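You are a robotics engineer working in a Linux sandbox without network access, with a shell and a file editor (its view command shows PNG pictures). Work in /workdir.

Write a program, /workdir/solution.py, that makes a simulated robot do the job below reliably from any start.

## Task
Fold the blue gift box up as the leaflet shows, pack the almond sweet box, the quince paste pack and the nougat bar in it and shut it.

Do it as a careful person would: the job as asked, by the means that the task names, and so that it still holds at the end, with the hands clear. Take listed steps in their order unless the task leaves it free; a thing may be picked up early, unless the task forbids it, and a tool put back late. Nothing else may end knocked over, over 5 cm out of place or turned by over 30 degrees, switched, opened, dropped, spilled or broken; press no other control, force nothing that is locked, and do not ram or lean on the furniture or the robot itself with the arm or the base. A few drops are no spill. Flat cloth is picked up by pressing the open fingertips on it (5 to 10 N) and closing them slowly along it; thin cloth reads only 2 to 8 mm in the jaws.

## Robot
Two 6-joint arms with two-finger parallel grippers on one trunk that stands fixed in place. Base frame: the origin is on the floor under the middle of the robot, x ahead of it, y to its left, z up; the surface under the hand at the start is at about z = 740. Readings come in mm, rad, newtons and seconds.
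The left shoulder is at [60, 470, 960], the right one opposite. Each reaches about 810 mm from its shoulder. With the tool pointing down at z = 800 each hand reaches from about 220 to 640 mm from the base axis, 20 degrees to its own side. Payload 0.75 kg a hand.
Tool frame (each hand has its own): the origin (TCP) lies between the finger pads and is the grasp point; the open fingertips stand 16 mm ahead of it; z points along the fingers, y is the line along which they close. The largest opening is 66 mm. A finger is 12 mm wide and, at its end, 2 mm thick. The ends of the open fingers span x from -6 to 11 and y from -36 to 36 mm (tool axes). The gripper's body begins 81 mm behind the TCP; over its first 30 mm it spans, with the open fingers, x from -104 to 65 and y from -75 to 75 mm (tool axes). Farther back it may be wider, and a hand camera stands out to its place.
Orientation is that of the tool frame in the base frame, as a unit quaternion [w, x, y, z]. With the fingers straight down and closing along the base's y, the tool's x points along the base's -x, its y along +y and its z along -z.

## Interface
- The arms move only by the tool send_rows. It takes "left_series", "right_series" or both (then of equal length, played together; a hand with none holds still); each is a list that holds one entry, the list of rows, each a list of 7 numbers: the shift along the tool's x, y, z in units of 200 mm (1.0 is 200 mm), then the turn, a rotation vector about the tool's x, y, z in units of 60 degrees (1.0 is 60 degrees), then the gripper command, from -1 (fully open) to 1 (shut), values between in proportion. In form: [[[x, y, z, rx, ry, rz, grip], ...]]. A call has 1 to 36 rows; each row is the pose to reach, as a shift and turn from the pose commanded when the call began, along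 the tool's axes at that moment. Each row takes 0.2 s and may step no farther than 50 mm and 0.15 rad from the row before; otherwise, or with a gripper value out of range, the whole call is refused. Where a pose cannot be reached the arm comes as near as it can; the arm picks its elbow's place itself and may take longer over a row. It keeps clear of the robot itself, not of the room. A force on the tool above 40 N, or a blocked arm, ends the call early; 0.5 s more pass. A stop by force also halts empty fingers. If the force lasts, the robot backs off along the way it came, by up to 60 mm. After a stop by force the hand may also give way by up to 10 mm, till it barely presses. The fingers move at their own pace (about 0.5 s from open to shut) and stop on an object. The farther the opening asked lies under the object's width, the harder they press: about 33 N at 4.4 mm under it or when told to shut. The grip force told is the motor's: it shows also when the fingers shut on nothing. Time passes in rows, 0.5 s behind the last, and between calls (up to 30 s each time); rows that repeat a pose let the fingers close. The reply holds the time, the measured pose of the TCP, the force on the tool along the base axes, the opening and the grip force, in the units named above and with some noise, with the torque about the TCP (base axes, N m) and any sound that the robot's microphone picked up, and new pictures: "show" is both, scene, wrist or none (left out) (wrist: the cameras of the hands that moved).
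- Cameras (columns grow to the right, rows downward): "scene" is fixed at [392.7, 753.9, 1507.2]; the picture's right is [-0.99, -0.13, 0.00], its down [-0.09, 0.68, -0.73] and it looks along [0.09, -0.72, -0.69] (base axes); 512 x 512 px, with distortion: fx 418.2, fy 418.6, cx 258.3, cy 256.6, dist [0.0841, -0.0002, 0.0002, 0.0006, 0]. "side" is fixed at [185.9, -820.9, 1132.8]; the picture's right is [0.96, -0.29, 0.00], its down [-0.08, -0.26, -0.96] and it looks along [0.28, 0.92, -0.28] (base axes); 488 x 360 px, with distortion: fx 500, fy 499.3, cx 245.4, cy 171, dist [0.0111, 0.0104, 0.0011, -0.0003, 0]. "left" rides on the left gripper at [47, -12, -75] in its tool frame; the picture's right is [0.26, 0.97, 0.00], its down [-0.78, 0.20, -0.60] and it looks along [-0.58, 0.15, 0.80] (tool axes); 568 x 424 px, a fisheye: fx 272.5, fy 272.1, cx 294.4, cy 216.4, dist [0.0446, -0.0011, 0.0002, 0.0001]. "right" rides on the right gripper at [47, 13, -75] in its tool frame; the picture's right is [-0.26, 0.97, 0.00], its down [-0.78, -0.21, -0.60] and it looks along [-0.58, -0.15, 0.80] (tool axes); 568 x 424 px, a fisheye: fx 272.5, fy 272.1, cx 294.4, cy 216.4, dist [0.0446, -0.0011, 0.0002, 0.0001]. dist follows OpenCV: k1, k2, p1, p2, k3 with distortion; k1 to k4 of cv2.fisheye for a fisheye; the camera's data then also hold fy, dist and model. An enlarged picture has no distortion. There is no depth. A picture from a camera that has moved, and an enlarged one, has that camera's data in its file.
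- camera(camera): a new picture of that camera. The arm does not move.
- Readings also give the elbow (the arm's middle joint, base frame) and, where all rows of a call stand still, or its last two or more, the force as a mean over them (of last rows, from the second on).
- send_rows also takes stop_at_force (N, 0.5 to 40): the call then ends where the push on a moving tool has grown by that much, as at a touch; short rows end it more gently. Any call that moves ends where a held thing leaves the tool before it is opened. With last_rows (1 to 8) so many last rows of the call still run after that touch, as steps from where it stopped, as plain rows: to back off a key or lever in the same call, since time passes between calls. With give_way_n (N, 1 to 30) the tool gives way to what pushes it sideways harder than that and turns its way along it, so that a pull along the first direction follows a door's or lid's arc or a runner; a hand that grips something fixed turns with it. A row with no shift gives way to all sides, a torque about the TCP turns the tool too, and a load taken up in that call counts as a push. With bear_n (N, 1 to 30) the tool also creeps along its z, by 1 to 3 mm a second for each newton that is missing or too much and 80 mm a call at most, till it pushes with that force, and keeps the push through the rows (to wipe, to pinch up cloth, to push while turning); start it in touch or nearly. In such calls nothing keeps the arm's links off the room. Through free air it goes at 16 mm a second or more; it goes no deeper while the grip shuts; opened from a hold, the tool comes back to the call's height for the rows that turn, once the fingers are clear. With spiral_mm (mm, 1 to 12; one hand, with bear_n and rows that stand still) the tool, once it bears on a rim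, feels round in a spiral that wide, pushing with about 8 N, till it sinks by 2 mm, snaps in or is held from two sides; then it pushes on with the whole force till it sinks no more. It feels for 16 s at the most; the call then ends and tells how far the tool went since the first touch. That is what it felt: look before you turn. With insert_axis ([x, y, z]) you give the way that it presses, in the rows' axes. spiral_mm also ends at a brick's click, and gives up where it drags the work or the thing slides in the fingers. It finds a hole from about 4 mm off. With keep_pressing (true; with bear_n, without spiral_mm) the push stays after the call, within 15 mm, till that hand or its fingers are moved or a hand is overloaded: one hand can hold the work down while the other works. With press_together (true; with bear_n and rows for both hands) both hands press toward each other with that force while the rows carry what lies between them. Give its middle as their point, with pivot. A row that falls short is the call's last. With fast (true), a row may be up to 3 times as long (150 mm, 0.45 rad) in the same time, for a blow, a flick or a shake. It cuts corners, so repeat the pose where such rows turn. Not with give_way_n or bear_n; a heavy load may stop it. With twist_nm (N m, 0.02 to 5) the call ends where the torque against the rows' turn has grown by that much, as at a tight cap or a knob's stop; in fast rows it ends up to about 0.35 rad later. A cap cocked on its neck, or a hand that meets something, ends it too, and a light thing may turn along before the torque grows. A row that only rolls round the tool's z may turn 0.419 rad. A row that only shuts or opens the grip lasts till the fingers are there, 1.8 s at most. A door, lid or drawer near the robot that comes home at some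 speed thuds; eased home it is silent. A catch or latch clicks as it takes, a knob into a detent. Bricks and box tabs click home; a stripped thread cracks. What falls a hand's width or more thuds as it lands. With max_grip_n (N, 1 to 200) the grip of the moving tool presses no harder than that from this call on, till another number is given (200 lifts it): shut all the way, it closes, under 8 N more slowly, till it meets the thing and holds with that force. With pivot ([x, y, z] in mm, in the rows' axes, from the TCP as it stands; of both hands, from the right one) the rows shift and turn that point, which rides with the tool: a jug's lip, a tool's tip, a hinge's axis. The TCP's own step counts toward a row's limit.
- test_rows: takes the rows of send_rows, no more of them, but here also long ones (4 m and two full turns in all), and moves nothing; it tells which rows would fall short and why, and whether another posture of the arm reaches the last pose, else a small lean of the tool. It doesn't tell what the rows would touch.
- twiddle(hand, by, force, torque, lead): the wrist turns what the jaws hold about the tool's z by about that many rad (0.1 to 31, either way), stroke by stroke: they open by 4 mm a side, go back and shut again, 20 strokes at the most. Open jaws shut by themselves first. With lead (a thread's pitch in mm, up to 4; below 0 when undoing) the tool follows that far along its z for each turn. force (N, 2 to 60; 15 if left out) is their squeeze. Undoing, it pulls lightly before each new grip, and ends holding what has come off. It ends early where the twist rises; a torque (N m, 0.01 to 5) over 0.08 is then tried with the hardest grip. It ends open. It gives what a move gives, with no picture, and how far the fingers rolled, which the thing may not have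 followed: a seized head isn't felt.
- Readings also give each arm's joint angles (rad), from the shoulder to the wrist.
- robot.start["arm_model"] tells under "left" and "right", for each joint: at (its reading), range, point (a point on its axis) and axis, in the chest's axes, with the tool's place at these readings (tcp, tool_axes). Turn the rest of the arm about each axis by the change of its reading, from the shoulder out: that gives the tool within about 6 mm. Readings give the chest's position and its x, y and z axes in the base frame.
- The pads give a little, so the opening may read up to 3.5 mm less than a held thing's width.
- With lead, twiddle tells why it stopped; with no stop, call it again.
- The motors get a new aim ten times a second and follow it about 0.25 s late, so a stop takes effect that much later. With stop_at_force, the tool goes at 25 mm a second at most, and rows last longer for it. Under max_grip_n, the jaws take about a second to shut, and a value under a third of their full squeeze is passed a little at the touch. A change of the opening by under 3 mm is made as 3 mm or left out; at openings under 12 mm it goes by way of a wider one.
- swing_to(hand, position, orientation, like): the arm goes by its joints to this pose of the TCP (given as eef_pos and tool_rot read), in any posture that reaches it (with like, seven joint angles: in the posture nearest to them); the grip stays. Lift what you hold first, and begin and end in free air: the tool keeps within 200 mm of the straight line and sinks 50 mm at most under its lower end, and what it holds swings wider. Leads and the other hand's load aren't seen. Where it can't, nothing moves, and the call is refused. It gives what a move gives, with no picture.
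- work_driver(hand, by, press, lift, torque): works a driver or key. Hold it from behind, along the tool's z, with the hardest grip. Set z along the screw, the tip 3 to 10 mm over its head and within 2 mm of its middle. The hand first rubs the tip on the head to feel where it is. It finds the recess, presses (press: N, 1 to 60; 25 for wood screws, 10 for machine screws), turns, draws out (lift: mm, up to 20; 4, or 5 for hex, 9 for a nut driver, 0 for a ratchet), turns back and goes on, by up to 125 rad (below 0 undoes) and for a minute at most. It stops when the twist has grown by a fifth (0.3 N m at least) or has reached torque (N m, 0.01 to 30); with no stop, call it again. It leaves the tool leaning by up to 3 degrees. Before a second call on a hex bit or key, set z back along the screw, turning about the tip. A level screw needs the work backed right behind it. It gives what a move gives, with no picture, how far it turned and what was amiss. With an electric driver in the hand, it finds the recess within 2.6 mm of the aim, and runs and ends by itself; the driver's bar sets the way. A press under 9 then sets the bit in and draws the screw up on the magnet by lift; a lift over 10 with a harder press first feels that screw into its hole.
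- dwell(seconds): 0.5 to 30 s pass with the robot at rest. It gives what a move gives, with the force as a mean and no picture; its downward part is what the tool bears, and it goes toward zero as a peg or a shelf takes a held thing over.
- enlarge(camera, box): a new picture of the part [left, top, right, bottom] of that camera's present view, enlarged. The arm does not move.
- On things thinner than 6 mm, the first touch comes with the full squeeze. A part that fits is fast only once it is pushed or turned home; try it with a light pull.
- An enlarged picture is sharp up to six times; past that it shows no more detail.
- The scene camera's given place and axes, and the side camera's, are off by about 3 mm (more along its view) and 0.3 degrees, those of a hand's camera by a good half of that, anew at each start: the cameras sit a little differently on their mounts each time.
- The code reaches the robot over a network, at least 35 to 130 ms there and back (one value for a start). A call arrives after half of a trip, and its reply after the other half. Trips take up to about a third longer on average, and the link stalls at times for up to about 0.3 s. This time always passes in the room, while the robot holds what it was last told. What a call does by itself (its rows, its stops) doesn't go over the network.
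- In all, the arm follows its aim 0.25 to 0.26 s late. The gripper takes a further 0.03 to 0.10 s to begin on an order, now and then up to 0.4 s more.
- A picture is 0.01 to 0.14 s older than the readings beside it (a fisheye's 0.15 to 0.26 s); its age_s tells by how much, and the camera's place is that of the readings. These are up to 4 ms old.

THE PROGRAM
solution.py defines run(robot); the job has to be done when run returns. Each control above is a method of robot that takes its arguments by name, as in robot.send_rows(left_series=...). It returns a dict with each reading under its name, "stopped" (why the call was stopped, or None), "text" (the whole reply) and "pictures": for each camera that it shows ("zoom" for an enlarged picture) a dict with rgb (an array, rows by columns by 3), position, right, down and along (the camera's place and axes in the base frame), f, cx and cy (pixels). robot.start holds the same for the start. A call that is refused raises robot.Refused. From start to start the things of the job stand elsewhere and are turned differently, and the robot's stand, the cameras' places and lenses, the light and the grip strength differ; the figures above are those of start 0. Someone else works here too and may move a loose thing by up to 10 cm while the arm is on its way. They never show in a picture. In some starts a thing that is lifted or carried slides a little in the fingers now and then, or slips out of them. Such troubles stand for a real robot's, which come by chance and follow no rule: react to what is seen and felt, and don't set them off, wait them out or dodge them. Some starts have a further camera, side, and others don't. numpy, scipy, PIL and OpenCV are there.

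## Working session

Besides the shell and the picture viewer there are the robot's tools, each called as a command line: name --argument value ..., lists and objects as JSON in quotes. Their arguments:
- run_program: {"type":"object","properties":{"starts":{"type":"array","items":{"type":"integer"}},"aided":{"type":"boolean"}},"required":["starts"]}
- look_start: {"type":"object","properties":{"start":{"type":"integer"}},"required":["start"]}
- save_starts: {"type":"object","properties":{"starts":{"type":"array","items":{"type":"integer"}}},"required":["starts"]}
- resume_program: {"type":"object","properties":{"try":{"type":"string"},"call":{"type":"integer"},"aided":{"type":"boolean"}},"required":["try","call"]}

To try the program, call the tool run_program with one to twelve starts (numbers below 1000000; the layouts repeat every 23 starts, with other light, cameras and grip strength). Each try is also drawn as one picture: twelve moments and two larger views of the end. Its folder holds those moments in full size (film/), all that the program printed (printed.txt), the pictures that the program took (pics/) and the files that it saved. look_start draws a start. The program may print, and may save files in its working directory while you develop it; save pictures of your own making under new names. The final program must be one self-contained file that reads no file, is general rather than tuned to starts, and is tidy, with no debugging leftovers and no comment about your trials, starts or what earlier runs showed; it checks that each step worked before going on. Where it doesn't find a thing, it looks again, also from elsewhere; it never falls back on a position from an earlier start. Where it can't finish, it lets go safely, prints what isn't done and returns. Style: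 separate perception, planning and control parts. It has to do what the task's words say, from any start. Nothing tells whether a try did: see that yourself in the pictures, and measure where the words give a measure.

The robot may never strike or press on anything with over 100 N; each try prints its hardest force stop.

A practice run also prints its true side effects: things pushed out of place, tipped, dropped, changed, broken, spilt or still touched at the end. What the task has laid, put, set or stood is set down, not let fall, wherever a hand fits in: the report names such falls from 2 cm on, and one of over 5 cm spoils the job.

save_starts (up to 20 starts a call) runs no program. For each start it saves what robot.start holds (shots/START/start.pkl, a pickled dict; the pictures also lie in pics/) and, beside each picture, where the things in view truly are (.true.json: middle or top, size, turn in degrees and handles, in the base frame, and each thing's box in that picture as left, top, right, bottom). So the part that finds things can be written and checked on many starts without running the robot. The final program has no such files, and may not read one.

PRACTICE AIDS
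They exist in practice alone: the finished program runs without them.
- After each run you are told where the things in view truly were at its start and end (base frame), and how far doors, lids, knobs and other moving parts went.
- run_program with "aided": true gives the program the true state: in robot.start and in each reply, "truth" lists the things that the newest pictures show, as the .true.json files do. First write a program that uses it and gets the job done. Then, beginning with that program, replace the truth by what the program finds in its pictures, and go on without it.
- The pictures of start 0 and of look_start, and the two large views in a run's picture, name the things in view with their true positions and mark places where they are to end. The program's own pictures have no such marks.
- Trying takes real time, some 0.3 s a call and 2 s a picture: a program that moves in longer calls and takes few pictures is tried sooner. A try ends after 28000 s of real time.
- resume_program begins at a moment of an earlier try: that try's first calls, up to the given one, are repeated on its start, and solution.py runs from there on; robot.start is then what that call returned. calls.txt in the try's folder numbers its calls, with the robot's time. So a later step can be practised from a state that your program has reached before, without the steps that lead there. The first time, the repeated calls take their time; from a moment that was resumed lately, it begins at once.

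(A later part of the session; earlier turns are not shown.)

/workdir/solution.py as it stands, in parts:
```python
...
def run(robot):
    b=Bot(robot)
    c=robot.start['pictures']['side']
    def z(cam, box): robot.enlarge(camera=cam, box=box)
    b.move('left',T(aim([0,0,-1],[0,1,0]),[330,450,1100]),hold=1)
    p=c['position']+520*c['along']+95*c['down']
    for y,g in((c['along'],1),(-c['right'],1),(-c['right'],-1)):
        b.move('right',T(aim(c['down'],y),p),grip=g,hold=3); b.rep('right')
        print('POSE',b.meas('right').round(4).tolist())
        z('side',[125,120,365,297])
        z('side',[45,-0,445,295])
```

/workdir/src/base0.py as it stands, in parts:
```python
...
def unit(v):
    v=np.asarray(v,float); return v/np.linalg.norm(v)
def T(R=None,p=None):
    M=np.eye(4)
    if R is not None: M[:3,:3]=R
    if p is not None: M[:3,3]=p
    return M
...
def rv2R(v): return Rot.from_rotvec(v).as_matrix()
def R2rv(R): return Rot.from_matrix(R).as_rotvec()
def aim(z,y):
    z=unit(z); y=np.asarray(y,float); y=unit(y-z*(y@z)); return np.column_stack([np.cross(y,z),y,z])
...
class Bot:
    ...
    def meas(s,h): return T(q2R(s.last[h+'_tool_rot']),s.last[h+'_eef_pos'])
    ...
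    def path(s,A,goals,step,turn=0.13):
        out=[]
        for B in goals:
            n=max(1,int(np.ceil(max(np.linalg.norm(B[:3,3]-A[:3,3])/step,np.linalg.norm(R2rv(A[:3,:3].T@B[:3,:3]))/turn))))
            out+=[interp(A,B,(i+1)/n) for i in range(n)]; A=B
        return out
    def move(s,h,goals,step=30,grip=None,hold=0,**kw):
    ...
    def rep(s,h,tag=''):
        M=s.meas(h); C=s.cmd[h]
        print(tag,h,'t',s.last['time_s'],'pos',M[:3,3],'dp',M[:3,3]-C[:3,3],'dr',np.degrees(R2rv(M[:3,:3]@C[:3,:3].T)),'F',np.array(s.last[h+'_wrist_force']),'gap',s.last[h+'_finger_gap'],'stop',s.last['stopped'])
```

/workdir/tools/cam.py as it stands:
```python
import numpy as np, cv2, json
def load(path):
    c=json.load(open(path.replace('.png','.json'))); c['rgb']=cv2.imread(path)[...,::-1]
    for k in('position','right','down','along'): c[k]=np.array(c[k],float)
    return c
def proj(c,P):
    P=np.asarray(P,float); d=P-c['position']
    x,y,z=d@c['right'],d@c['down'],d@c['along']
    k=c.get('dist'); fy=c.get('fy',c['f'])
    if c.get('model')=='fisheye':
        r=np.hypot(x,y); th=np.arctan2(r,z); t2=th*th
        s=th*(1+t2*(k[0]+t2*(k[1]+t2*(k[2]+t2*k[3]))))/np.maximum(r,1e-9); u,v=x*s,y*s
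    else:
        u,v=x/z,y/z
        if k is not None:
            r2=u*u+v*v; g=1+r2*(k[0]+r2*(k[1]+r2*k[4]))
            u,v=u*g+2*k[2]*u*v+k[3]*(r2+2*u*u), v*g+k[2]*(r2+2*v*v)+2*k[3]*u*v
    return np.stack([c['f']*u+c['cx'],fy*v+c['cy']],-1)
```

run_program --starts '[0]'

```text
start 0: the program ran to its end; ended at 12 s after 10 calls; force stops 0; side effects: none; picture: runs/005_start0/film.png
truly, at the start (base frame, mm): blue gift box middle [377.0, 130.0, 741.0], turned -90.0 degrees; almond sweet box middle [588.0, -241.0, 761.0], turned -126.0 degrees; blue gift box inside top [381.0, 130.0, 743.0], turned -90.0 degrees; quince paste pack middle [520.0, -186.0, 761.0], turned -135.0 degrees; nougat bar middle [457.0, -137.0, 762.0], turned -125.0 degrees; blue gift box front wall middle [289.0, 129.0, 741.0], turned to 0.0 degrees (shut 90.0, open 0.0); blue gift box left front ear middle [289.0, 239.0, 741.0], turned to -0.0 degrees (shut 90.0, open 0.0); blue gift box left outer wall middle [376.0, 250.0, 741.0], turned to -0.0 degrees (shut 90.0, open 0.0); blue gift box right front ear middle [291.0, 19.0, 741.0], turned to -0.0 degrees (shut 90.0, open 0.0); blue gift box back wall middle [465.0, 131.0, 741.0], turned to -0.0 degrees (shut 90.0, open 0.0); blue gift box right outer wall middle [378.0, 10.0, 741.0], turned to -0.0 degrees (shut 90.0, open 0.0); blue gift box left wall top middle [375.0, 285.0, 741.0], turned to 0.0 degrees (shut 90.0, open 0.0); blue gift box left back ear middle [462.0, 241.0, 741.0], turned to 0.0 degrees (shut 90.0, open 0.0); blue gift box right wall top middle [378.0, -25.0, 741.0], turned to 0.0 degrees (shut 90.0, open 0.0); blue gift box right back ear middle [464.0, 21.0, 741.0], turned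 to 0.0 degrees (shut 90.0, open 0.0); blue gift box left inner wall middle [375.0, 319.0, 741.0], turned to 0.0 degrees (shut 90.0, open 0.0)
truly, at the end (base frame, mm): blue gift box middle [377.0, 130.0, 741.0], turned -90.0 degrees; almond sweet box middle [588.0, -241.0, 761.0], turned -126.0 degrees; blue gift box inside top [381.0, 130.0, 743.0], turned -90.0 degrees; quince paste pack middle [520.0, -186.0, 761.0], turned -135.0 degrees; nougat bar middle [457.0, -137.0, 762.0], turned -125.0 degrees; sweets board middle [524.0, -190.0, 746.0], turned -129.0 degrees; blue gift box right inner wall middle [378.0, -59.0, 741.0], turned to 0.0 degrees (shut 90.0, open 0.0); blue gift box left inner wall middle [375.0, 319.0, 741.0], turned to 0.0 degrees (shut 90.0, open 0.0); blue gift box right wall top middle [378.0, -25.0, 741.0], turned to 0.0 degrees (shut 90.0, open 0.0); blue gift box left wall top middle [375.0, 285.0, 741.0], turned to 0.0 degrees (shut 90.0, open 0.0); blue gift box left outer wall middle [376.0, 250.0, 741.0], turned to -0.0 degrees (shut 90.0, open 0.0); blue gift box left front ear middle [289.0, 239.0, 741.0], turned to -0.0 degrees (shut 90.0, open 0.0); blue gift box right outer wall middle [378.0, 10.0, 741.0], turned to -0.0 degrees (shut 90.0, open 0.0); blue gift box right front ear middle [291.0, 19.0, 741.0], turned to -0.0 degrees (shut 90.0, open 0.0); blue gift box left back ear middle [462.0, 241.0, 741.0], turned to 0.0 degrees (shut 90.0, open 0.0); blue gift box right back ear middle [464.0, 21.0, 741.0], turned to 0.0 degrees (shut 90.0, open 0.0)
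truly, parts that move: blue gift box front wall turns from 90 (shut) to 0 (open) degrees: 0 at the start, 0 to 0 on the way, 0 at the end; blue gift box left front ear turns from 90 (shut) to 0 (open) degrees: -0 at the start, -0 to -0 on the way, -0 at the end; blue gift box left outer wall turns from 90 (shut) to 0 (open) degrees: -0 at the start, -0 to -0 on the way, -0 at the end; blue gift box right front ear turns from 90 (shut) to 0 (open) degrees: -0 at the start, -0 to -0 on the way, -0 at the end; blue gift box back wall turns from 90 (shut) to 0 (open) degrees: -0 at the start, -0 to -0 on the way, -0 at the end; blue gift box right outer wall turns from 90 (shut) to 0 (open) degrees: -0 at the start, -0 to -0 on the way, -0 at the end; blue gift box left wall top turns from 90 (shut) to 0 (open) degrees: 0 at the start, 0 to 0 on the way, 0 at the end; blue gift box left back ear turns from 90 (shut) to 0 (open) degrees: 0 at the start, 0 to 0 on the way, 0 at the end
 right t 5.8 pos [ 325.4 -365.5  903. ] dp [1.8 2.  4.5] dr [ 1.  -0.6  0.5] F [0.9 1.9 2.4] gap 0.0 stop None
POSE [[-0.9591, 0.2747, -0.0678, 325.4], [0.2829, 0.9268, -0.2468, -365.5], [-0.005, -0.2559, -0.9667, 903.0], [0.0, 0.0, 0.0, 1.0]]
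 right t 9.8 pos [ 324.7 -366.8  900.3] dp [1.1 0.7 1.8] dr [ 0.5 -0.2 -0.5] F [0.8 0.6 0.7] gap 0.0 stop None
POSE [[-0.2883, -0.9543, -0.0786, 324.7], [-0.9198, 0.2988, -0.2544, -366.8], [0.2662, -0.001, -0.9639, 900.3], [0.0, 0.0, 0.0, 1.0]]
 right t 11.8 pos [ 324.6 -366.7  900.2] dp [1.  0.8 1.7] dr [ 0.6 -0.1 -0.2] F [0.5 1.5 1.5] gap 65.8 stop None
POSE [[-0.2829, -0.9559, -0.0791, 324.6], [-0.9218, 0.2937, -0.2531, -366.7], [0.2652, 0.0013, -0.9642, 900.2], [0.0, 0.0, 0.0, 1.0]]
```

```bash
cd /workdir; ls runs/005_start0/pics | grep zoom.png | tr '\n' ' '; python3 - <<'E'
import sys,glob; sys.path.insert(0,'tools')
from cam import *
poses=[np.array(eval(l[5:])) for l in open('runs/005_start0/printed.txt') if l.startswith('POSE')]
fs=sorted(glob.glob('runs/005_start0/pics/*zoom.png'))
outs=[]
S=3.0
for k,(M,ax) in enumerate(zip(poses,(0,1,1))):
    hs=np.arange(-125,85,1/S) if ax==0 else np.arange(-85,85,1/S); zs=np.arange(-220,30,1/S)
    H,Z=np.meshgrid(hs,zs)
    P=M[:3,3]+H[...,None]*M[:3,ax]+Z[...,None]*M[:3,2]
    im=None
    for f in (fs[2*k+1],fs[2*k]):
        c=load(f); q=proj(c,P).astype(np.float32)
        i=cv2.remap(np.ascontiguousarray(c['rgb']),q[...,0],q[...,1],cv2.INTER_CUBIC)
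        m=(q[...,0]>2)&(q[...,0]<485)&(q[...,1]>2)&(q[...,1]<357)
        im=i if im is None else np.where(m[...,None],i,im)
    im=(255*(im/255.)**0.6).astype(np.uint8)[...,::-1].copy()
    for h in range(-120,85,20):
        x=int((h-hs[0])*S); cv2.line(im,(x,0),(x,2000),(0,255,0),1) if h==0 else None; cv2.line(im,(x,735),(x,750),(255,0,0),1); cv2.putText(im,str(h),(x-12,732),0,0.4,(255,0,0),1)
    for z in range(-220,30,20):
        y=int((z+220)*S); cv2.line(im,(0,y),(12,y),(255,0,0),1); cv2.putText(im,str(z),(14,y+4),0,0.4,(255,0,0),1)
    outs.append(im)
cv2.imwrite('view/a.png',np.hstack(outs))
E
```

```text
004_zoom.png 005_zoom.png 007_zoom.png 008_zoom.png 011_zoom.png 012_zoom.png 
```

View /workdir/view/a.png

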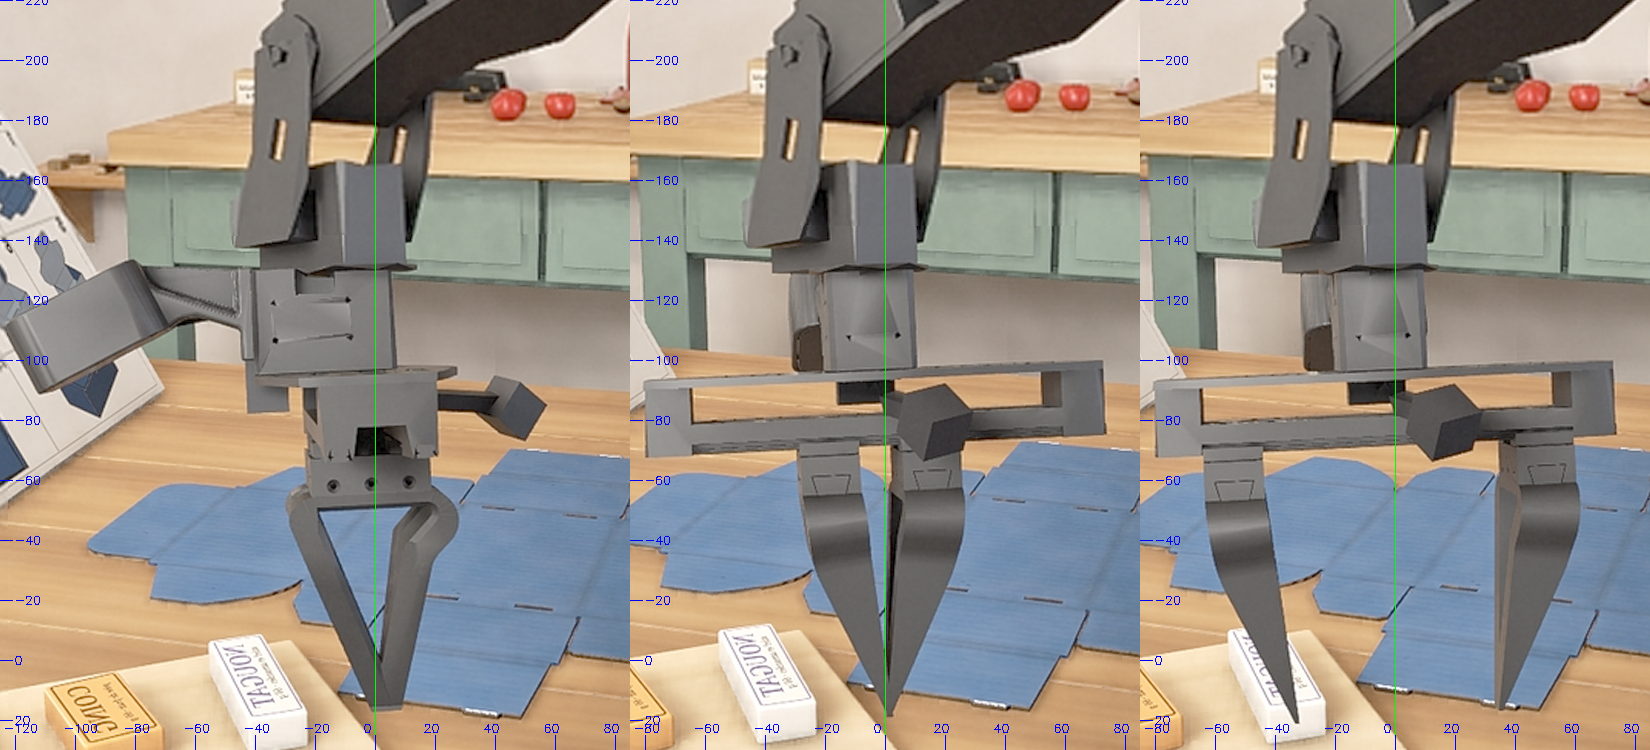

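```bash
cd /workdir
cat > src/exp_common.py <<'E'
def sd(a): return np.sin(np.radians(a))
def cd(a): return np.cos(np.radians(a))
class X(Bot):
    def setbox(s):
        t=[t for t in s.last['truth'] if t['name']=='blue gift box'][0]
        s.B=T(rv2R([0,0,np.radians(t['yaw']+90)]),[t['centre'][0],t['centre'][1],740])
    def P(s,tip,z,y):
        R=aim(z,y); return s.B@T(R,np.asarray(tip,float)-16*R[:,2])
    def tip(s,h): return (np.linalg.inv(s.B)@s.meas(h)@[0,0,16,1])[:3]
    def ang(s):
        o=[]
        for t in s.last['truth']:
            n=t['name'].replace('blue gift box','').split()
            if 'now' in t:
                if abs(t['now'])>0.6: o.append((''.join(w[0] for w in n).upper() if len(n)>1 else n[0])+'=%.0f'%t['now'])
            elif not n: o.append('box%s y%.0f t%.0f'%([int(c) for c in t['centre']],t['yaw'],t['tilt']))
        return ' '.join(sorted(o))
    def say(s,h,tag=''):
        print(tag,h[0],'tip',s.tip(h),'F',np.array(s.last[h+'_wrist_force']).round(0),s.ang(),(s.last['stopped'] or '')[:70],[l for l in s.last['text'].split('\n') if 'sound' in l or 'click' in l or 'heard' in l] or '')
    def shift(s,h,d,**k): return s.move(h,T(None,s.B[:3,:3]@np.asarray(d,float))@s.cmd[h],**k)
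    def touch(s,h,extra=0,f=5):
        st=s.shift(h,[0,0,-45],step=8,stop_at_force=f)
        if extra: s.shift(h,[0,0,-extra])
    def shot(s,cam='side',c=(0,0,50),r=150):
        p=s.r.start['pictures'].get(cam) or s.cams[cam]; d=(s.B@[*c,1])[:3]-p['position']; z=d@p['along']
        x=p['f']*(d@p['right'])/z+p['cx']; y=p['f']*(d@p['down'])/z+p['cy']; k=p['f']*r/z
        h,w=p['rgb'].shape[:2]; ky=k*h/w
        s.r.enlarge(camera=cam,box=[int(max(0,x-k)),int(max(0,y-ky)),int(min(w,x+k)),int(min(h,y+ky))])
E
cat > src/e3.py <<'E'
def run(robot):
    b=X(robot); b.setbox()
    zr=[0,sd(25),-cd(25)]
    b.move('right',[b.P([0,-200,200],zr,[0,1,0]),b.P([0,-50,25],zr,[0,1,0])],grip=1); b.touch('right',10); b.say('right','hold')
    # left front ear
    zl=lambda a:[0,-sd(a),-cd(a)]
    Y=[0,1,0]
    b.move('left',[b.P([-85,150,150],zl(45),Y),b.P([-85,150,20],zl(45),Y)],grip=1); b.touch('left',5); b.say('left','touch')
    for v in (140,135,130,125,120):
        b.move('left',b.P([-85,v,-5],zl(45),Y),step=5); b.say('left',v)
    b.shot('scene',(-60,100,20),120)
    for a in (20,40,60,75,90):
        r=42
        b.move('left',b.P([-85,85+r*cd(a)+2*sd(a),r*sd(a)+5],zl(45),Y),step=5); b.say('left','a%d'%a)
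    b.shot('scene',(-60,100,20),120)
    for v in (85,75,65,55):
        b.move('left',b.P([-85,v,45],zl(45),Y),step=8); b.say('left','push%d'%v)
        b.move('left',b.P([-85,130,48],zl(45),Y),step=10); b.say('left','rel')
    b.last=robot.dwell(seconds=10); b.say('left','wait')
    b.shot('scene',(-60,100,20),120)
E
cat src/base0.py src/exp_common.py src/e3.py > solution.py
```

```text
(no output)
```

run_program --starts '[0]' --aided true

```text
start 0: the program ran to its end; ended at 50 s after 28 calls; force stops 1, the hardest at 40 N; side effects: none; picture: runs/006_start0/film.png
truly, at the start (base frame, mm): blue gift box middle [377.0, 130.0, 741.0], turned -90.0 degrees; almond sweet box middle [588.0, -241.0, 761.0], turned -126.0 degrees; blue gift box inside top [381.0, 130.0, 743.0], turned -90.0 degrees; quince paste pack middle [520.0, -186.0, 761.0], turned -135.0 degrees; nougat bar middle [457.0, -137.0, 762.0], turned -125.0 degrees; blue gift box front wall middle [289.0, 129.0, 741.0], turned to 0.0 degrees (shut 90.0, open 0.0); blue gift box left front ear middle [289.0, 239.0, 741.0], turned to -0.0 degrees (shut 90.0, open 0.0); blue gift box left outer wall middle [376.0, 250.0, 741.0], turned to -0.0 degrees (shut 90.0, open 0.0); blue gift box right front ear middle [291.0, 19.0, 741.0], turned to -0.0 degrees (shut 90.0, open 0.0); blue gift box back wall middle [465.0, 131.0, 741.0], turned to -0.0 degrees (shut 90.0, open 0.0); blue gift box right outer wall middle [378.0, 10.0, 741.0], turned to -0.0 degrees (shut 90.0, open 0.0); blue gift box left wall top middle [375.0, 285.0, 741.0], turned to 0.0 degrees (shut 90.0, open 0.0); blue gift box left back ear middle [462.0, 241.0, 741.0], turned to 0.0 degrees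 (shut 90.0, open 0.0); blue gift box right wall top middle [378.0, -25.0, 741.0], turned to 0.0 degrees (shut 90.0, open 0.0); blue gift box right back ear middle [464.0, 21.0, 741.0], turned to 0.0 degrees (shut 90.0, open 0.0); blue gift box left inner wall middle [375.0, 319.0, 741.0], turned to 0.0 degrees (shut 90.0, open 0.0)
truly, at the end (base frame, mm): blue gift box middle [367.0, 119.0, 742.0], turned -86.0 degrees; almond sweet box middle [589.0, -241.0, 761.0], turned -126.0 degrees; blue gift box inside top [371.0, 120.0, 743.0], turned -86.0 degrees; quince paste pack middle [520.0, -187.0, 761.0], turned -135.0 degrees; nougat bar middle [458.0, -137.0, 762.0], turned -125.0 degrees; blue gift box right outer wall middle [376.0, 0.0, 742.0], turned to -0.0 degrees (shut 90.0, open 0.0); blue gift box left front ear middle [273.0, 223.0, 742.0], turned to 0.0 degrees (shut 90.0, open 0.0); blue gift box left wall top middle [356.0, 274.0, 741.0], turned to 0.0 degrees (shut 90.0, open 0.0); blue gift box left inner wall middle [354.0, 308.0, 742.0], turned to 0.0 degrees (shut 90.0, open 0.0); blue gift box back wall middle [455.0, 126.0, 742.0], turned to -0.0 degrees (shut 90.0, open 0.0); blue gift box left outer wall middle [359.0, 239.0, 742.0], turned to -0.0 degrees (shut 90.0, open 0.0); blue gift box right back ear middle [462.0, 16.0, 742.0], turned to 0.0 degrees (shut 90.0, open 0.0); blue gift box right wall top middle [379.0, -35.0, 741.0], turned to 0.0 degrees (shut 90.0, open 0.0); blue gift box front wall middle [280.0, 113.0, 742.0], turned to 0.0 degrees (shut 90.0, open 0.0); blue gift box right front ear middle [289.0, 3.0, 742.0], turned to 0.0 degrees (shut 90.0, open 0.0); blue gift box right inner wall middle [381.0, -69.0,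 742.0], turned to -0.0 degrees (shut 90.0, open 0.0)
truly, parts that move: blue gift box front wall turns from 90 (shut) to 0 (open) degrees: 0 at the start, 0 to 0 on the way, 0 at the end; blue gift box left front ear turns from 90 (shut) to 0 (open) degrees: -0 at the start, -0 to -0 on the way, 0 at the end; blue gift box left outer wall turns from 90 (shut) to 0 (open) degrees: -0 at the start, -0 to -0 on the way, -0 at the end; blue gift box right front ear turns from 90 (shut) to 0 (open) degrees: -0 at the start, -0 to -0 on the way, 0 at the end; blue gift box back wall turns from 90 (shut) to 0 (open) degrees: -0 at the start, -0 to -0 on the way, -0 at the end; blue gift box right outer wall turns from 90 (shut) to 0 (open) degrees: -0 at the start, -0 to -0 on the way, -0 at the end; blue gift box left wall top turns from 90 (shut) to 0 (open) degrees: 0 at the start, 0 to 0 on the way, 0 at the end; blue gift box left back ear turns from 90 (shut) to 0 (open) degrees: 0 at the start, 0 to 0 on the way, 0 at the end
hold r tip [  3.7 -51.3   0.8] F [-2. -1.  4.] box[378, 132, 741] y-90 t0  
touch l tip [-86.2 147.3  -2.2] F [-6.  7. 18.] box[378, 132, 741] y-90 t0  
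140 l tip [-85.9 147.2  -2.2] F [-10.  17.  20.] box[378, 132, 741] y-90 t0  
135 l tip [-84.8 146.1  -2.2] F [-11.  26.  25.] box[378, 132, 741] y-90 t0  
130 l tip [-83.6 144.6  -1.8] F [-1. -1.  2.] box[378, 132, 741] y-90 t0 stopped in row 1 (left hand): the force on the tool passed its limit a 
125 l tip [-81.5 137.2  -2.3] F [-7. 22. 22.] box[378, 129, 742] y-89 t0  
120 l tip [-80.8 136.1  -2. ] F [-8. 25. 24.] box[378, 129, 741] y-89 t0  
a20 l tip [-85.8 125.9  16.5] F [ 1. -1. -5.] box[367, 119, 742] y-86 t0  
a40 l tip [-83.8 120.7  28.6] F [ 2.  0. -5.] box[367, 119, 742] y-86 t0  
a60 l tip [-86.9 110.9  37. ] F [ 1.  0. -4.] box[367, 119, 742] y-86 t0  
a75 l tip [-90.5 102.1  40.6] F [ 0.  0. -3.] box[367, 119, 742] y-86 t0  
a90 l tip [-90.3  91.8  41.9] F [-2.  1. -3.] box[367, 119, 742] y-86 t0  
push85 l tip [-88.7  89.8  42.6] F [-1.  1.  0.] box[367, 119, 742] y-86 t0  
rel l tip [-85.9 129.9  44.9] F [ 3. -2. -4.] box[367, 119, 742] y-86 t0  
push75 l tip [-86.2  79.   45.1] F [-3.  2.  2.] box[367, 119, 742] y-86 t0  
rel l tip [-86.3 129.4  44.7] F [ 3. -2. -5.] box[367, 119, 742] y-86 t0  
push65 l tip [-86.9  68.6  44.7] F [-2.  2.  3.] box[367, 119, 742] y-86 t0  
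rel l tip [-84.6 129.8  44.5] F [ 3. -1. -4.] box[367, 119, 742] y-86 t0  
push55 l tip [-86.4  59.3  44.5] F [-3.  2.  3.] box[367, 119, 742] y-86 t0  
rel l tip [-85.8 129.7  44.9] F [ 2. -2. -4.] box[367, 119, 742] y-86 t0  
wait l tip [-86.4 130.6  45.2] F [ 2. -1. -3.] box[367, 119, 742] y-86 t0
```

```bash
cd /workdir; cat > src/e4.py <<'E'
import pickle
def run(robot):
    b=Bot(robot); rng=np.random.default_rng(0); log=[]
    def rec(h,tag): log.append(dict(h=h,tag=tag,cmd=b.cmd[h].copy(),meas=b.meas(h),q=b.last[h+'_joint angles'],F=b.last[h+'_wrist_force'],M=b.last[h+'_moment'],t=b.last['time_s']))
    for h,s in(('left',1),('right',-1)):
        for k in range(7):
            z=[rng.uniform(-.4,.4),-s*rng.uniform(0,1),-1]
            P=T(aim(z,[rng.uniform(-.5,.5),1,0]),[rng.uniform(330,480),s*rng.uniform(-20,250),rng.uniform(850,930)])
            b.move(h,P,grip=1); rec(h,'go')
            b.last=robot.dwell(seconds=1.5); rec(h,'dwell')
            d=unit(rng.normal(size=3)); w=rng.normal(size=3)*0.01*(k%2)
            for m in (1,1,1,1,1,1,-1,-1,-1,-1,-1,-1):
                C=b.cmd[h]; b.move(h,T(rv2R(w*m)@C[:3,:3],C[:3,3]+5*m*d)); rec(h,'step')
        b.move(h,T(aim([0,0,-1],[0,1,0]),[330,s*350,1050]))
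    pickle.dump((robot.start['arm_model'],log),open('log.pkl','wb'))
E
cat src/base0.py src/e4.py > solution.py
```

```text
(no output)
```

run_program --starts '[0]' --aided true

```text
start 0: the program ran to its end; ended at 195 s after 198 calls; force stops 0; side effects: none; picture: runs/007_start0/film.png
truly, at the start (base frame, mm): blue gift box middle [377.0, 130.0, 741.0], turned -90.0 degrees; almond sweet box middle [588.0, -241.0, 761.0], turned -126.0 degrees; blue gift box inside top [381.0, 130.0, 743.0], turned -90.0 degrees; quince paste pack middle [520.0, -186.0, 761.0], turned -135.0 degrees; nougat bar middle [457.0, -137.0, 762.0], turned -125.0 degrees; blue gift box front wall middle [289.0, 129.0, 741.0], turned to 0.0 degrees (shut 90.0, open 0.0); blue gift box left front ear middle [289.0, 239.0, 741.0], turned to -0.0 degrees (shut 90.0, open 0.0); blue gift box left outer wall middle [376.0, 250.0, 741.0], turned to -0.0 degrees (shut 90.0, open 0.0); blue gift box right front ear middle [291.0, 19.0, 741.0], turned to -0.0 degrees (shut 90.0, open 0.0); blue gift box back wall middle [465.0, 131.0, 741.0], turned to -0.0 degrees (shut 90.0, open 0.0); blue gift box right outer wall middle [378.0, 10.0, 741.0], turned to -0.0 degrees (shut 90.0, open 0.0); blue gift box left wall top middle [375.0, 285.0, 741.0], turned to 0.0 degrees (shut 90.0, open 0.0); blue gift box left back ear middle [462.0, 241.0, 741.0], turned to 0.0 degrees (shut 90.0, open 0.0); blue gift box right wall top middle [378.0, -25.0, 741.0], turned to 0.0 degrees (shut 90.0, open 0.0); blue gift box right back ear middle [464.0, 21.0, 741.0], turned to 0.0 degrees (shut 90.0, open 0.0); blue gift box left inner wall middle [375.0, 319.0, 741.0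], turned to 0.0 degrees (shut 90.0, open 0.0)
truly, at the end (base frame, mm): blue gift box middle [377.0, 130.0, 741.0], turned -90.0 degrees; almond sweet box middle [588.0, -241.0, 761.0], turned -126.0 degrees; blue gift box inside top [381.0, 130.0, 743.0], turned -90.0 degrees; quince paste pack middle [520.0, -186.0, 761.0], turned -135.0 degrees; nougat bar middle [457.0, -137.0, 762.0], turned -125.0 degrees; blue gift box left inner wall middle [375.0, 319.0, 741.0], turned to 0.0 degrees (shut 90.0, open 0.0); blue gift box left wall top middle [375.0, 285.0, 741.0], turned to 0.0 degrees (shut 90.0, open 0.0); blue gift box left outer wall middle [376.0, 250.0, 741.0], turned to -0.0 degrees (shut 90.0, open 0.0); blue gift box left front ear middle [289.0, 239.0, 741.0], turned to -0.0 degrees (shut 90.0, open 0.0); blue gift box left back ear middle [462.0, 241.0, 741.0], turned to 0.0 degrees (shut 90.0, open 0.0); blue gift box front wall middle [289.0, 129.0, 741.0], turned to 0.0 degrees (shut 90.0, open 0.0); sweets board middle [524.0, -190.0, 746.0], turned -129.0 degrees; blue gift box left lid wing middle [551.0, 232.0, 741.0], turned to 0.0 degrees (shut 90.0, open 0.0); blue gift box back wall middle [465.0, 131.0, 741.0], turned to -0.0 degrees (shut 90.0, open 0.0); blue gift box right inner wall middle [378.0, -59.0, 741.0], turned to 0.0 degrees (shut 90.0, open 0.0); blue gift box lid middle [551.0, 131.0, 741.0], turned to -0.0 degrees (shut 90.0, open 0.0)
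truly, parts that move: blue gift box front wall turns from 90 (shut) to 0 (open) degrees: 0 at the start, 0 to 0 on the way, 0 at the end; blue gift box left front ear turns from 90 (shut) to 0 (open) degrees: -0 at the start, -0 to -0 on the way, -0 at the end; blue gift box left outer wall turns from 90 (shut) to 0 (open) degrees: -0 at the start, -0 to -0 on the way, -0 at the end; blue gift box right front ear turns from 90 (shut) to 0 (open) degrees: -0 at the start, -0 to -0 on the way, -0 at the end; blue gift box back wall turns from 90 (shut) to 0 (open) degrees: -0 at the start, -0 to -0 on the way, -0 at the end; blue gift box right outer wall turns from 90 (shut) to 0 (open) degrees: -0 at the start, -0 to -0 on the way, -0 at the end; blue gift box left wall top turns from 90 (shut) to 0 (open) degrees: 0 at the start, 0 to 0 on the way, 0 at the end; blue gift box left back ear turns from 90 (shut) to 0 (open) degrees: 0 at the start, 0 to 0 on the way, 0 at the end
```

```bash
cd /workdir; ls -la --time-style=full-iso runs/007_start0 | grep -E "solution|film.png"; cat > src/kin.py <<'E'
class Kin:
    """Six-joint arm as a product of turns about the axes of arm_model."""
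    def __init__(s,m,chest):
        J=[0,1,3,4,5,6]
        s.at=np.array(m['at'])[J]; s.range=np.array(m['range'])[J]
        s.pt=np.array(m['point'])[J]+chest; s.ax=np.array([unit(m['axis'][j]) for j in J])
        u,_,v=np.linalg.svd(np.array(m['tool_axes']).T)
        s.home=T(u@v,np.array(m['tcp'])+chest)
    def fk(s,q,jac=False):
        M=np.eye(4); pts=[]; axs=[]
        for p,a,d in zip(s.pt,s.ax,q-s.at):
            pts.append(M[:3,:3]@p+M[:3,3]); axs.append(M[:3,:3]@a)
            R=rv2R(a*d); M=M@T(R,p-R@p)
        M=M@s.home
        if not jac: return M
        pts,axs=np.array(pts),np.array(axs)
        return M,np.vstack([np.cross(axs,M[:3,3]-pts).T,axs.T]),pts,axs
    def ik(s,P,q):
        q=np.array(q,float)
        for _ in range(40):
            M,J,_,_=s.fk(q,True)
            e=np.r_[P[:3,3]-M[:3,3],200*R2rv(P[:3,:3]@M[:3,:3].T)]
            if np.abs(e).max()<0.005: break
            J=J*np.r_[1,1,1,200,200,200][:,None]
            d=np.linalg.solve(J.T@J+4*np.eye(6),J.T@e); q+=d*min(1,0.4/np.abs(d).max())
        return q
E
cat > /tmp/an.py <<'E'
exec(open('src/base0.py').read()); exec(open('src/kin.py').read())
import pickle
am,log=pickle.load(open('runs/007_start0/log.pkl','rb'))
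K={h:Kin(am[h],np.array([0,0,960.])) for h in am}
prev=None
for i,l in enumerate(log):
    k=K[l['h']]; q=np.array(l['q'])[[0,1,3,4,5,6]]
    qm=k.ik(l['meas'],q); qc=k.ik(l['cmd'],q)
    if i<28 or 98<=i<126 or l['tag']=='go': print(l['h'][0],l['tag'].ljust(5),'q',(q*57.3).round(0) if l['tag']=='go' else '','fk',(k.fk(q)[:3,3]-l['meas'][:3,3]) if l['tag']=='go' else '','dq',np.round((qc-prev)*1e3).astype(int) if prev is not None else '','lag',(qm-qc)*1e3)
    prev=qc
E
python3 /tmp/an.py
```

```text
-rw-r--r-- 1 agent agent 1237094 1970-01-01 00:00:00.000000000 +0000 film.png
-rw-r--r-- 1 agent agent    3349 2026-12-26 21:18:41.092632479 +0000 solution.py
l go    q [ 41.   3. 116.  10.  48.  59.] fk [ 0.2 -0.1  0.3] dq  lag [  0.6  10.6  -7.6   6.6   1.6 -10.2]
l dwell q  fk  dq [0 0 0 0 0 0] lag [ 1.3 10.4 -6.9  0.4 -0.3 -4.1]
l step  q  fk  dq [-13   6  -1   5  -4 -17] lag [ 2.8  2.9 -5.2  0.1  0.4  2.4]
l step  q  fk  dq [-13   7  -1   5  -4 -17] lag [ 6.6 -3.3 -4.4  0.2  1.   4.6]
l step  q  fk  dq [-13   7  -1   5  -3 -17] lag [ 3.6 -6.9 -1.6  6.8  1.  -2.3]
l step  q  fk  dq [-13   7  -1   5  -3 -17] lag [ 5.3 -6.3 -0.6  7.   2.1 -2.7]
l step  q  fk  dq [-13   7  -2   5  -3 -17] lag [ 5.3 -4.9  0.2  5.   4.1  0.5]
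l step  q  fk  dq [-13   7  -2   5  -3 -17] lag [ 3.  -6.7  3.5  6.5  0.5 -5.2]
l step  q  fk  dq [13 -7  2 -5  3 17] lag [ -4.5   1.5   0.2   8.9  -0.6 -10.6]
l step  q  fk  dq [13 -7  2 -5  3 17] lag [-2.2  7.7 -0.4  7.   0.3 -7.4]
l step  q  fk  dq [13 -7  1 -5  3 17] lag [-3.7 10.5 -2.1  9.3  0.8 -8.3]
l step  q  fk  dq [13 -7  1 -5  3 17] lag [-2.9  9.  -3.8  7.   2.4 -7.8]
l step  q  fk  dq [13 -7  1 -5  4 17] lag [ -5.8  11.6  -4.8   8.3  -1.6 -11.9]
l step  q  fk  dq [13 -6  1 -5  4 17] lag [-3.1  9.4 -4.8  7.  -2.7 -8.3]
l go    q [ 46.   7. 116. -14.  45.  43.] fk [0.4 0.2 0.3] dq [  88   94  -10 -423  -41 -305] lag [ -3.5 -10.5  -4.6   8.8   3.5   6.4]
l dwell q  fk  dq [0 0 0 0 0 0] lag [-3.1 -8.7 -5.   5.3  4.5  2.7]
l step  q  fk  dq [ -5  -1   5 -19   3   9] lag [ 2.7 -7.8 -2.9  6.1 -1.1 -2.9]
l step  q  fk  dq [ -5  -1   5 -19   3   9] lag [ 2.6 -6.2 -1.   6.6 -7.1 -1.9]
l step  q  fk  dq [ -5  -1   5 -19   3   9] lag [ 6.7 -6.9 -3.   3.4  0.9 -0.5]
l step  q  fk  dq [ -5  -1   5 -19   3   9] lag [ 7.8 -5.7 -7.3  6.9 -0.1 -1.7]
l step  q  fk  dq [ -5   0   5 -19   3   9] lag [ 5.8 -4.9 -4.9  8.1 -3.5 -3.1]
l step  q  fk  dq [ -5   0   5 -19   3   9] lag [ 6.8 -5.5 -5.   2.6  0.6 -1.1]
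l step  q  fk  dq [ 5  0 -5 19 -3 -9] lag [ 1.7 -4.8 -0.7  3.7 -5.   0.4]
l step  q  fk  dq [ 5  0 -5 19 -3 -9] lag [-3.9 -6.4  6.1  3.5 -3.5  5. ]
l step  q  fk  dq [ 5  1 -5 19 -3 -9] lag [-4.4 -5.8  8.3 -0.3 -1.8  8.7]
l step  q  fk  dq [ 5  1 -5 19 -3 -9] lag [-3.6 -6.7 10.5 -1.1  1.8  3.2]
l step  q  fk  dq [ 5  1 -5 19 -3 -9] lag [-4.6 -8.2 11.4  0.6 -3.8  3.2]
l step  q  fk  dq [ 5  1 -5 19 -3 -9] lag [-1.2 -8.2 10.5 -5.6 -2.2  9.8]
l go    q [30. 26. 87. 19. 54. -7.] fk [-0.2 -0.3  0.6] dq [-275  331 -519  584  153 -876] lag [ 3.5 -7.7  5.6 -4.3  6.8 10.8]
l go    q [ 32.  21. 111.  59.  42. -41.] fk [0.1 0.3 0.5] dq [  29 -114  438  701 -217 -597] lag [ -1.9  17.7 -11.4  -6.2   5.1   5.6]
l go    q [ 20.  21. 114.  52.  59. -28.] fk [-0.2 -0.2 -0.3] dq [-208   37   35 -144  310  259] lag [  1.8 -10.6   2.2  14.6  -2.3 -16.4]
l go    q [45. 37. 65. 12. 73. 65.] fk [-0.4 -0.1 -0.4] dq [ 434  280 -865 -690  254 1606] lag [-0.2 -8.9 14.2  4.2 -6.4 -9.1]
l go    q [ 29.  16. 107.  54.  50.  -4.] fk [-0.6 -0.2 -0.4] dq [ -287  -403   764   744  -408 -1204] lag [ 1.3 20.1 -9.8 -0.9  1.6 -1.1]
r go    q [39. 44. 59. 34. 61. 42.] fk [-0.5  0.3 -0.6] dq [ 184  499 -836 -336  166  792] lag [ -1.    2.2  -5.9 -14.2  13.   14.7]
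r dwell q  fk  dq [0 0 0 0 0 0] lag [ -0.2   4.6 -10.8 -12.6  10.1  17.1]
r step  q  fk  dq [ 9  6 -9 -3 -3 10] lag [-6.   0.1 -3.2 -8.8  9.2  4.4]
r step  q  fk  dq [ 9  7 -9 -3 -2 10] lag [-4.7 -1.7  0.  -6.5  6.9  1.6]
r step  q  fk  dq [  9   7 -10  -3  -2  10] lag [-5.4 -1.7  4.  -4.   5.   0.3]
r step  q  fk  dq [  9   7 -10  -3  -2  10] lag [-4.9 -4.6  9.9 -3.1  2.3 -1.1]
r step  q  fk  dq [  9   7 -11  -4  -2  11] lag [-3.7 -5.6 12.  -4.3 -0.8 -0.7]
r step  q  fk  dq [  9   7 -11  -4  -1  11] lag [-4.5 -5.5  7.7 -5.4  3.3  1.3]
r step  q  fk  dq [ -9  -7  11   4   1 -11] lag [ 4.1  2.8 -4.6 -9.1  1.9 12. ]
r step  q  fk  dq [ -9  -7  11   4   2 -11] lag [ 5.4  8.3 -7.4 -9.5 -2.2  9.5]
r step  q  fk  dq [ -9  -7  10   3   2 -10] lag [  6.9  16.2 -11.6 -12.1   0.6  11.6]
r step  q  fk  dq [ -9  -7  10   3   2 -10] lag [ 6.6 21.9 -2.  -9.5 -2.   7.5]
r step  q  fk  dq [ -9  -7   9   3   2 -10] lag [ 7.  24.7 -7.2 -9.  -1.9 10.4]
r step  q  fk  dq [ -9  -6   9   3   3 -10] lag [ 6.5 22.3 -1.5 -7.  -3.4  9.8]
r go    q [28. 38. 83. 52. 61. 32.] fk [-0.5  0.1 -0.3] dq [-204 -105  413  310   29 -179] lag [ 3.8 17.  -4.7 -6.8 -6.2  8.2]
r dwell q  fk  dq [0 0 0 0 0 0] lag [ 3.7 17.3 -7.5 -6.2  0.7 11.5]
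r step  q  fk  dq [  8  11 -23 -12  -2  36] lag [-4.2  5.5  7.5 -1.8  2.1 -4.1]
r step  q  fk  dq [  8  12 -24 -12  -1  37] lag [-5.7 -2.4  6.   2.8  3.7 -7.6]
r step  q  fk  dq [  8  12 -24 -12   0  37] lag [-3.  -4.4  5.2 -3.8  1.2 -4.6]
r step  q  fk  dq [  8  13 -25 -13   0  37] lag [ -6.2  -2.7   8.8   6.8   2.  -12.3]
r step  q  fk  dq [  8  13 -26 -13   1  38] lag [-4.6 -1.4  3.4  0.5  5.6 -3.1]
r step  q  fk  dq [  8  13 -27 -13   2  38] lag [-2.7 -3.6  5.5 -3.4  4.6 -4.5]
r step  q  fk  dq [ -8 -13  27  13  -2 -38] lag [  5.2  10.4 -12.2  -5.2   6.3   8.8]
r step  q  fk  dq [ -8 -13  26  13  -1 -38] lag [  8.4  22.6 -11.9  -6.3   3.3  11.1]
r step  q  fk  dq [ -8 -13  25  13   0 -37] lag [ 7.  21.4 -8.8 -8.   0.6 13.2]
r step  q  fk  dq [ -8 -12  24  12   0 -37] lag [  6.2  24.2 -12.5  -2.9   1.2   9. ]
r step  q  fk  dq [ -8 -12  24  12   1 -37] lag [  7.1  23.8 -14.1  -7.5   0.6  15.4]
r step  q  fk  dq [ -8 -11  23  12   2 -36] lag [  6.6  25.4 -16.   -9.7   0.8  14.6]
r go    q [ 28.  23. 112.  50.  56.  10.] fk [0.1 0.2 0.7] dq [  27 -277  523  -46  -99 -383] lag [ -7.8  19.3 -17.6   2.4  10.6   6.1]
r go    q [42. 37. 75. 25. 60. 58.] fk [ 0.4 -0.6 -0.1] dq [ 232  279 -685 -433   71  862] lag [-4.2 -7.6  9.9  3.4  5.  -5.8]
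r go    q [35. 26. 82. 13. 63. 24.] fk [ 0.  -0.1  0.2] dq [-130 -221  146 -209   36 -604] lag [  0.7  20.8 -11.5  -0.8   8.6   9.2]
r go    q [ 44.  17. 112. -17.  37.  73.] fk [0.2 0.7 0.5] dq [ 156 -147  535 -542 -435  863] lag [ -1.8  14.4 -14.3  14.3   9.5  -9.1]
r go    q [ 34.  27.  95.  50.  57. -20.] fk [ 0.3 -0.6 -0.4] dq [ -176   199  -321  1200   356 -1641] lag [  7.8  -8.6   7.4 -14.2  -1.9  15.6]
```

```bash
cd /workdir; cat > /tmp/an.py <<'E'
exec(open('src/base0.py').read()); exec(open('src/kin.py').read())
import pickle
am,log=pickle.load(open('runs/007_start0/log.pkl','rb'))
K={h:Kin(am[h],np.array([0,0,960.])) for h in am}
R=[]
for i,l in enumerate(log):
    k=K[l['h']]; q=np.array(l['q'])[[0,1,3,4,5,6]]
    qc=k.ik(l['cmd'],q); M,J,pts,axs=k.fk(q,True)
    rad=lambda p,j: np.cross(p-pts[j],[0,0,-1])@axs[j]
    R.append(dict(h=l['h'],tag=l['tag'],q=q,qc=qc,g=[[rad(pts[2],j),rad(pts[4],j),rad(M[:3,3],j)] for j in range(6)],e=M[:3,3]-l['meas'][:3,3],er=R2rv(M[:3,:3]@l['meas'][:3,:3].T)))
print('dwell dq',np.array([(R[i]['q']-R[i-1]['q'])*1e3 for i in range(len(R)) if R[i]['tag']=='dwell']).std(0))
print('dwell dp',np.array([(log[i]['meas']-log[i-1]['meas'])[:3,3] for i in range(len(R)) if R[i]['tag']=='dwell']).std(0).round(2).tolist())
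print('fk err',np.array([r['e'] for r in R]).std(0).round(2).tolist(),np.array([r['er'] for r in R]).std(0)*1e3)
for h in K:
  for j in range(6):
    for sg in (1,-1):
        S=[(np.r_[1,R[i]['g'][j][1]/100,R[i]['g'][j][2]/100],(R[i]['q'][j]-R[i]['qc'][j])*1e3) for i in range(1,len(R)) if R[i]['h']==h and R[i-1]['h']==h and R[i]['tag']!='dwell' and sg*(R[i]['q'][j]-R[i-1]['q'][j])>0.0035]
        A=np.array([s[0] for s in S]); y=np.array([s[1] for s in S])
        c=np.linalg.solve(A.T@A+np.diag([0,.1,.1]),A.T@y)
        print(h,j,sg,len(y),'mean %.1f sd %.1f'%(y.mean(),y.std()),'fit',c,'res %.1f'%(y-A@c).std(), 'feat',A.mean(0)[1:])
E
python3 /tmp/an.py
```

```text
dwell dq [0.9 2.3 4.3 4.  2.8 3.2]
dwell dp [0.66, 0.6, 0.49]
fk err [0.28, 0.26, 0.38] [1.1 1.2 1.2]
left 0 1 31 mean -3.6 sd 1.7 fit [-3.6  0.   0. ] res 1.7 feat [0. 0.]
left 0 -1 35 mean 4.4 sd 2.0 fit [4.4 0.  0. ] res 2.0 feat [0. 0.]
left 1 1 24 mean -7.2 sd 3.2 fit [-20.8  -1.7   4.7] res 2.2 feat [4.1 4.4]
left 1 -1 24 mean 16.1 sd 6.9 fit [-23.2   2.    7.2] res 3.9 feat [4.  4.3]
left 2 1 33 mean -8.7 sd 5.0 fit [17.2 -3.  -6.4] res 3.5 feat [2.5 2.9]
left 2 -1 30 mean 6.4 sd 5.5 fit [29.  -0.6 -7.3] res 4.3 feat [2.5 2.9]
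left 3 1 25 mean 1.3 sd 4.8 fit [ 0.5 -0.  -2. ] res 4.7 feat [-0.  -0.4]
left 3 -1 23 mean 6.8 sd 3.5 fit [ 6.6  0.  -0.5] res 3.5 feat [-0.  -0.3]
left 4 1 28 mean 2.7 sd 3.6 fit [2.6 0.  3.1] res 3.4 feat [0. 0.]
left 4 -1 30 mean 5.3 sd 5.1 fit [ 5.4  0.  -0.4] res 5.1 feat [0.  0.1]
left 5 1 32 mean -7.3 sd 4.7 fit [-7.3  0.   0. ] res 4.7 feat [-0.  0.]
left 5 -1 35 mean 2.3 sd 5.0 fit [2.3 0.  0. ] res 5.0 feat [-0.  0.]
right 0 1 28 mean -4.6 sd 1.4 fit [-4.6  0.   0. ] res 1.4 feat [0. 0.]
right 0 -1 26 mean 6.8 sd 1.8 fit [6.8 0.  0. ] res 1.8 feat [0. 0.]
right 1 1 25 mean -6.2 sd 3.2 fit [-29.4   8.7  -3.6] res 2.3 feat [4.7 5.1]
right 1 -1 24 mean 18.2 sd 4.3 fit [-13.8   5.5   1.6] res 2.0 feat [4.5 4.7]
right 2 1 31 mean -10.6 sd 4.4 fit [-19.3  -9.7  11.3] res 3.9 feat [2.7 3.1]
right 2 -1 28 mean 8.7 sd 3.8 fit [ 6.9  5.9 -4.6] res 3.7 feat [2.7 3.1]
right 3 1 25 mean -5.8 sd 3.3 fit [-5.2 -0.   0.9] res 3.2 feat [ 0.  -0.7]
right 3 -1 27 mean 0.7 sd 4.4 fit [ 3.1 -0.   3.9] res 3.8 feat [ 0.  -0.6]
right 4 1 23 mean 1.2 sd 4.7 fit [0.9 0.  5.1] res 4.3 feat [0.  0.1]
right 4 -1 26 mean 5.8 sd 4.3 fit [5.6 0.  3.7] res 4.0 feat [0. 0.]
right 5 1 33 mean -2.0 sd 4.5 fit [-2.  -0.   0.1] res 4.5 feat [-0.  0.]
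right 5 -1 35 mean 10.5 sd 3.2 fit [10.5 -0.   0. ] res 3.2 feat [-0.  0.]
```

```bash
cd /workdir
cat >> src/exp_common.py <<'E'
    def PF(s,tip,z,out,gap=66,sg=1):
        """pose with the inner tip edge of the finger on side `out` at tip; sg: tool y = sg*out"""
        R=aim(z,sg*np.asarray(out,float)); return s.B@T(R,np.asarray(tip,float)-R@[0,sg*gap/2,16])
    def ftip(s,h,sg=1): return (np.linalg.inv(s.B)@s.meas(h)@[0,sg*s.last[h+'_finger_gap']/2,16,1])[:3]
    def sayf(s,h,tag='',sg=1):
        print(tag,h[0],'ftip',s.ftip(h,sg),'F',np.array(s.last[h+'_wrist_force']).round(0),s.ang(),(s.last['stopped'] or '')[30:70])
E
cat > src/e5.py <<'E'
def run(robot):
    b=X(robot); b.setbox()
    zr=[0,sd(15),-cd(15)]
    b.move('right',[b.P([10,-200,200],zr,[0,1,0]),b.P([10,-50,25],zr,[0,1,0])],grip=1); b.touch('right',18,8); b.say('right','hold')
    zl=lambda a:[0,-sd(a),-cd(a)]
    Y=[0,1,0]
    for u,v,lean,R in((-82,138,15,53),(82,138,57,53),(186,131.5,30,54)):
        b.setbox()
        b.move('left',[b.PF([u,v+10,120],zl(lean),Y),b.PF([u,v+8,15],zl(lean),Y)],grip=-1); b.touch('left',0,3); b.sayf('left','touch lean%d'%lean)
        b.shot('scene',(u,v,10),70)
        for i in range(4):
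            b.shift('left',[0,-5,0.7]); b.sayf('left','in')
        b.shot('scene',(u,v,10),70)
        for d in ([0,-1,7],[0,-2,7],[0,-3,7],[0,-6,8],[0,-8,8]):
            b.shift('left',d); b.sayf('left','up')
        b.shot('scene',(u,v,10),70)
        b.shift('left',[0,40,5]); b.sayf('left','rel')
        b.shift('left',[0,10,90])
E
cat src/base0.py src/exp_common.py src/e5.py > solution.py
```

```text
(no output)
```

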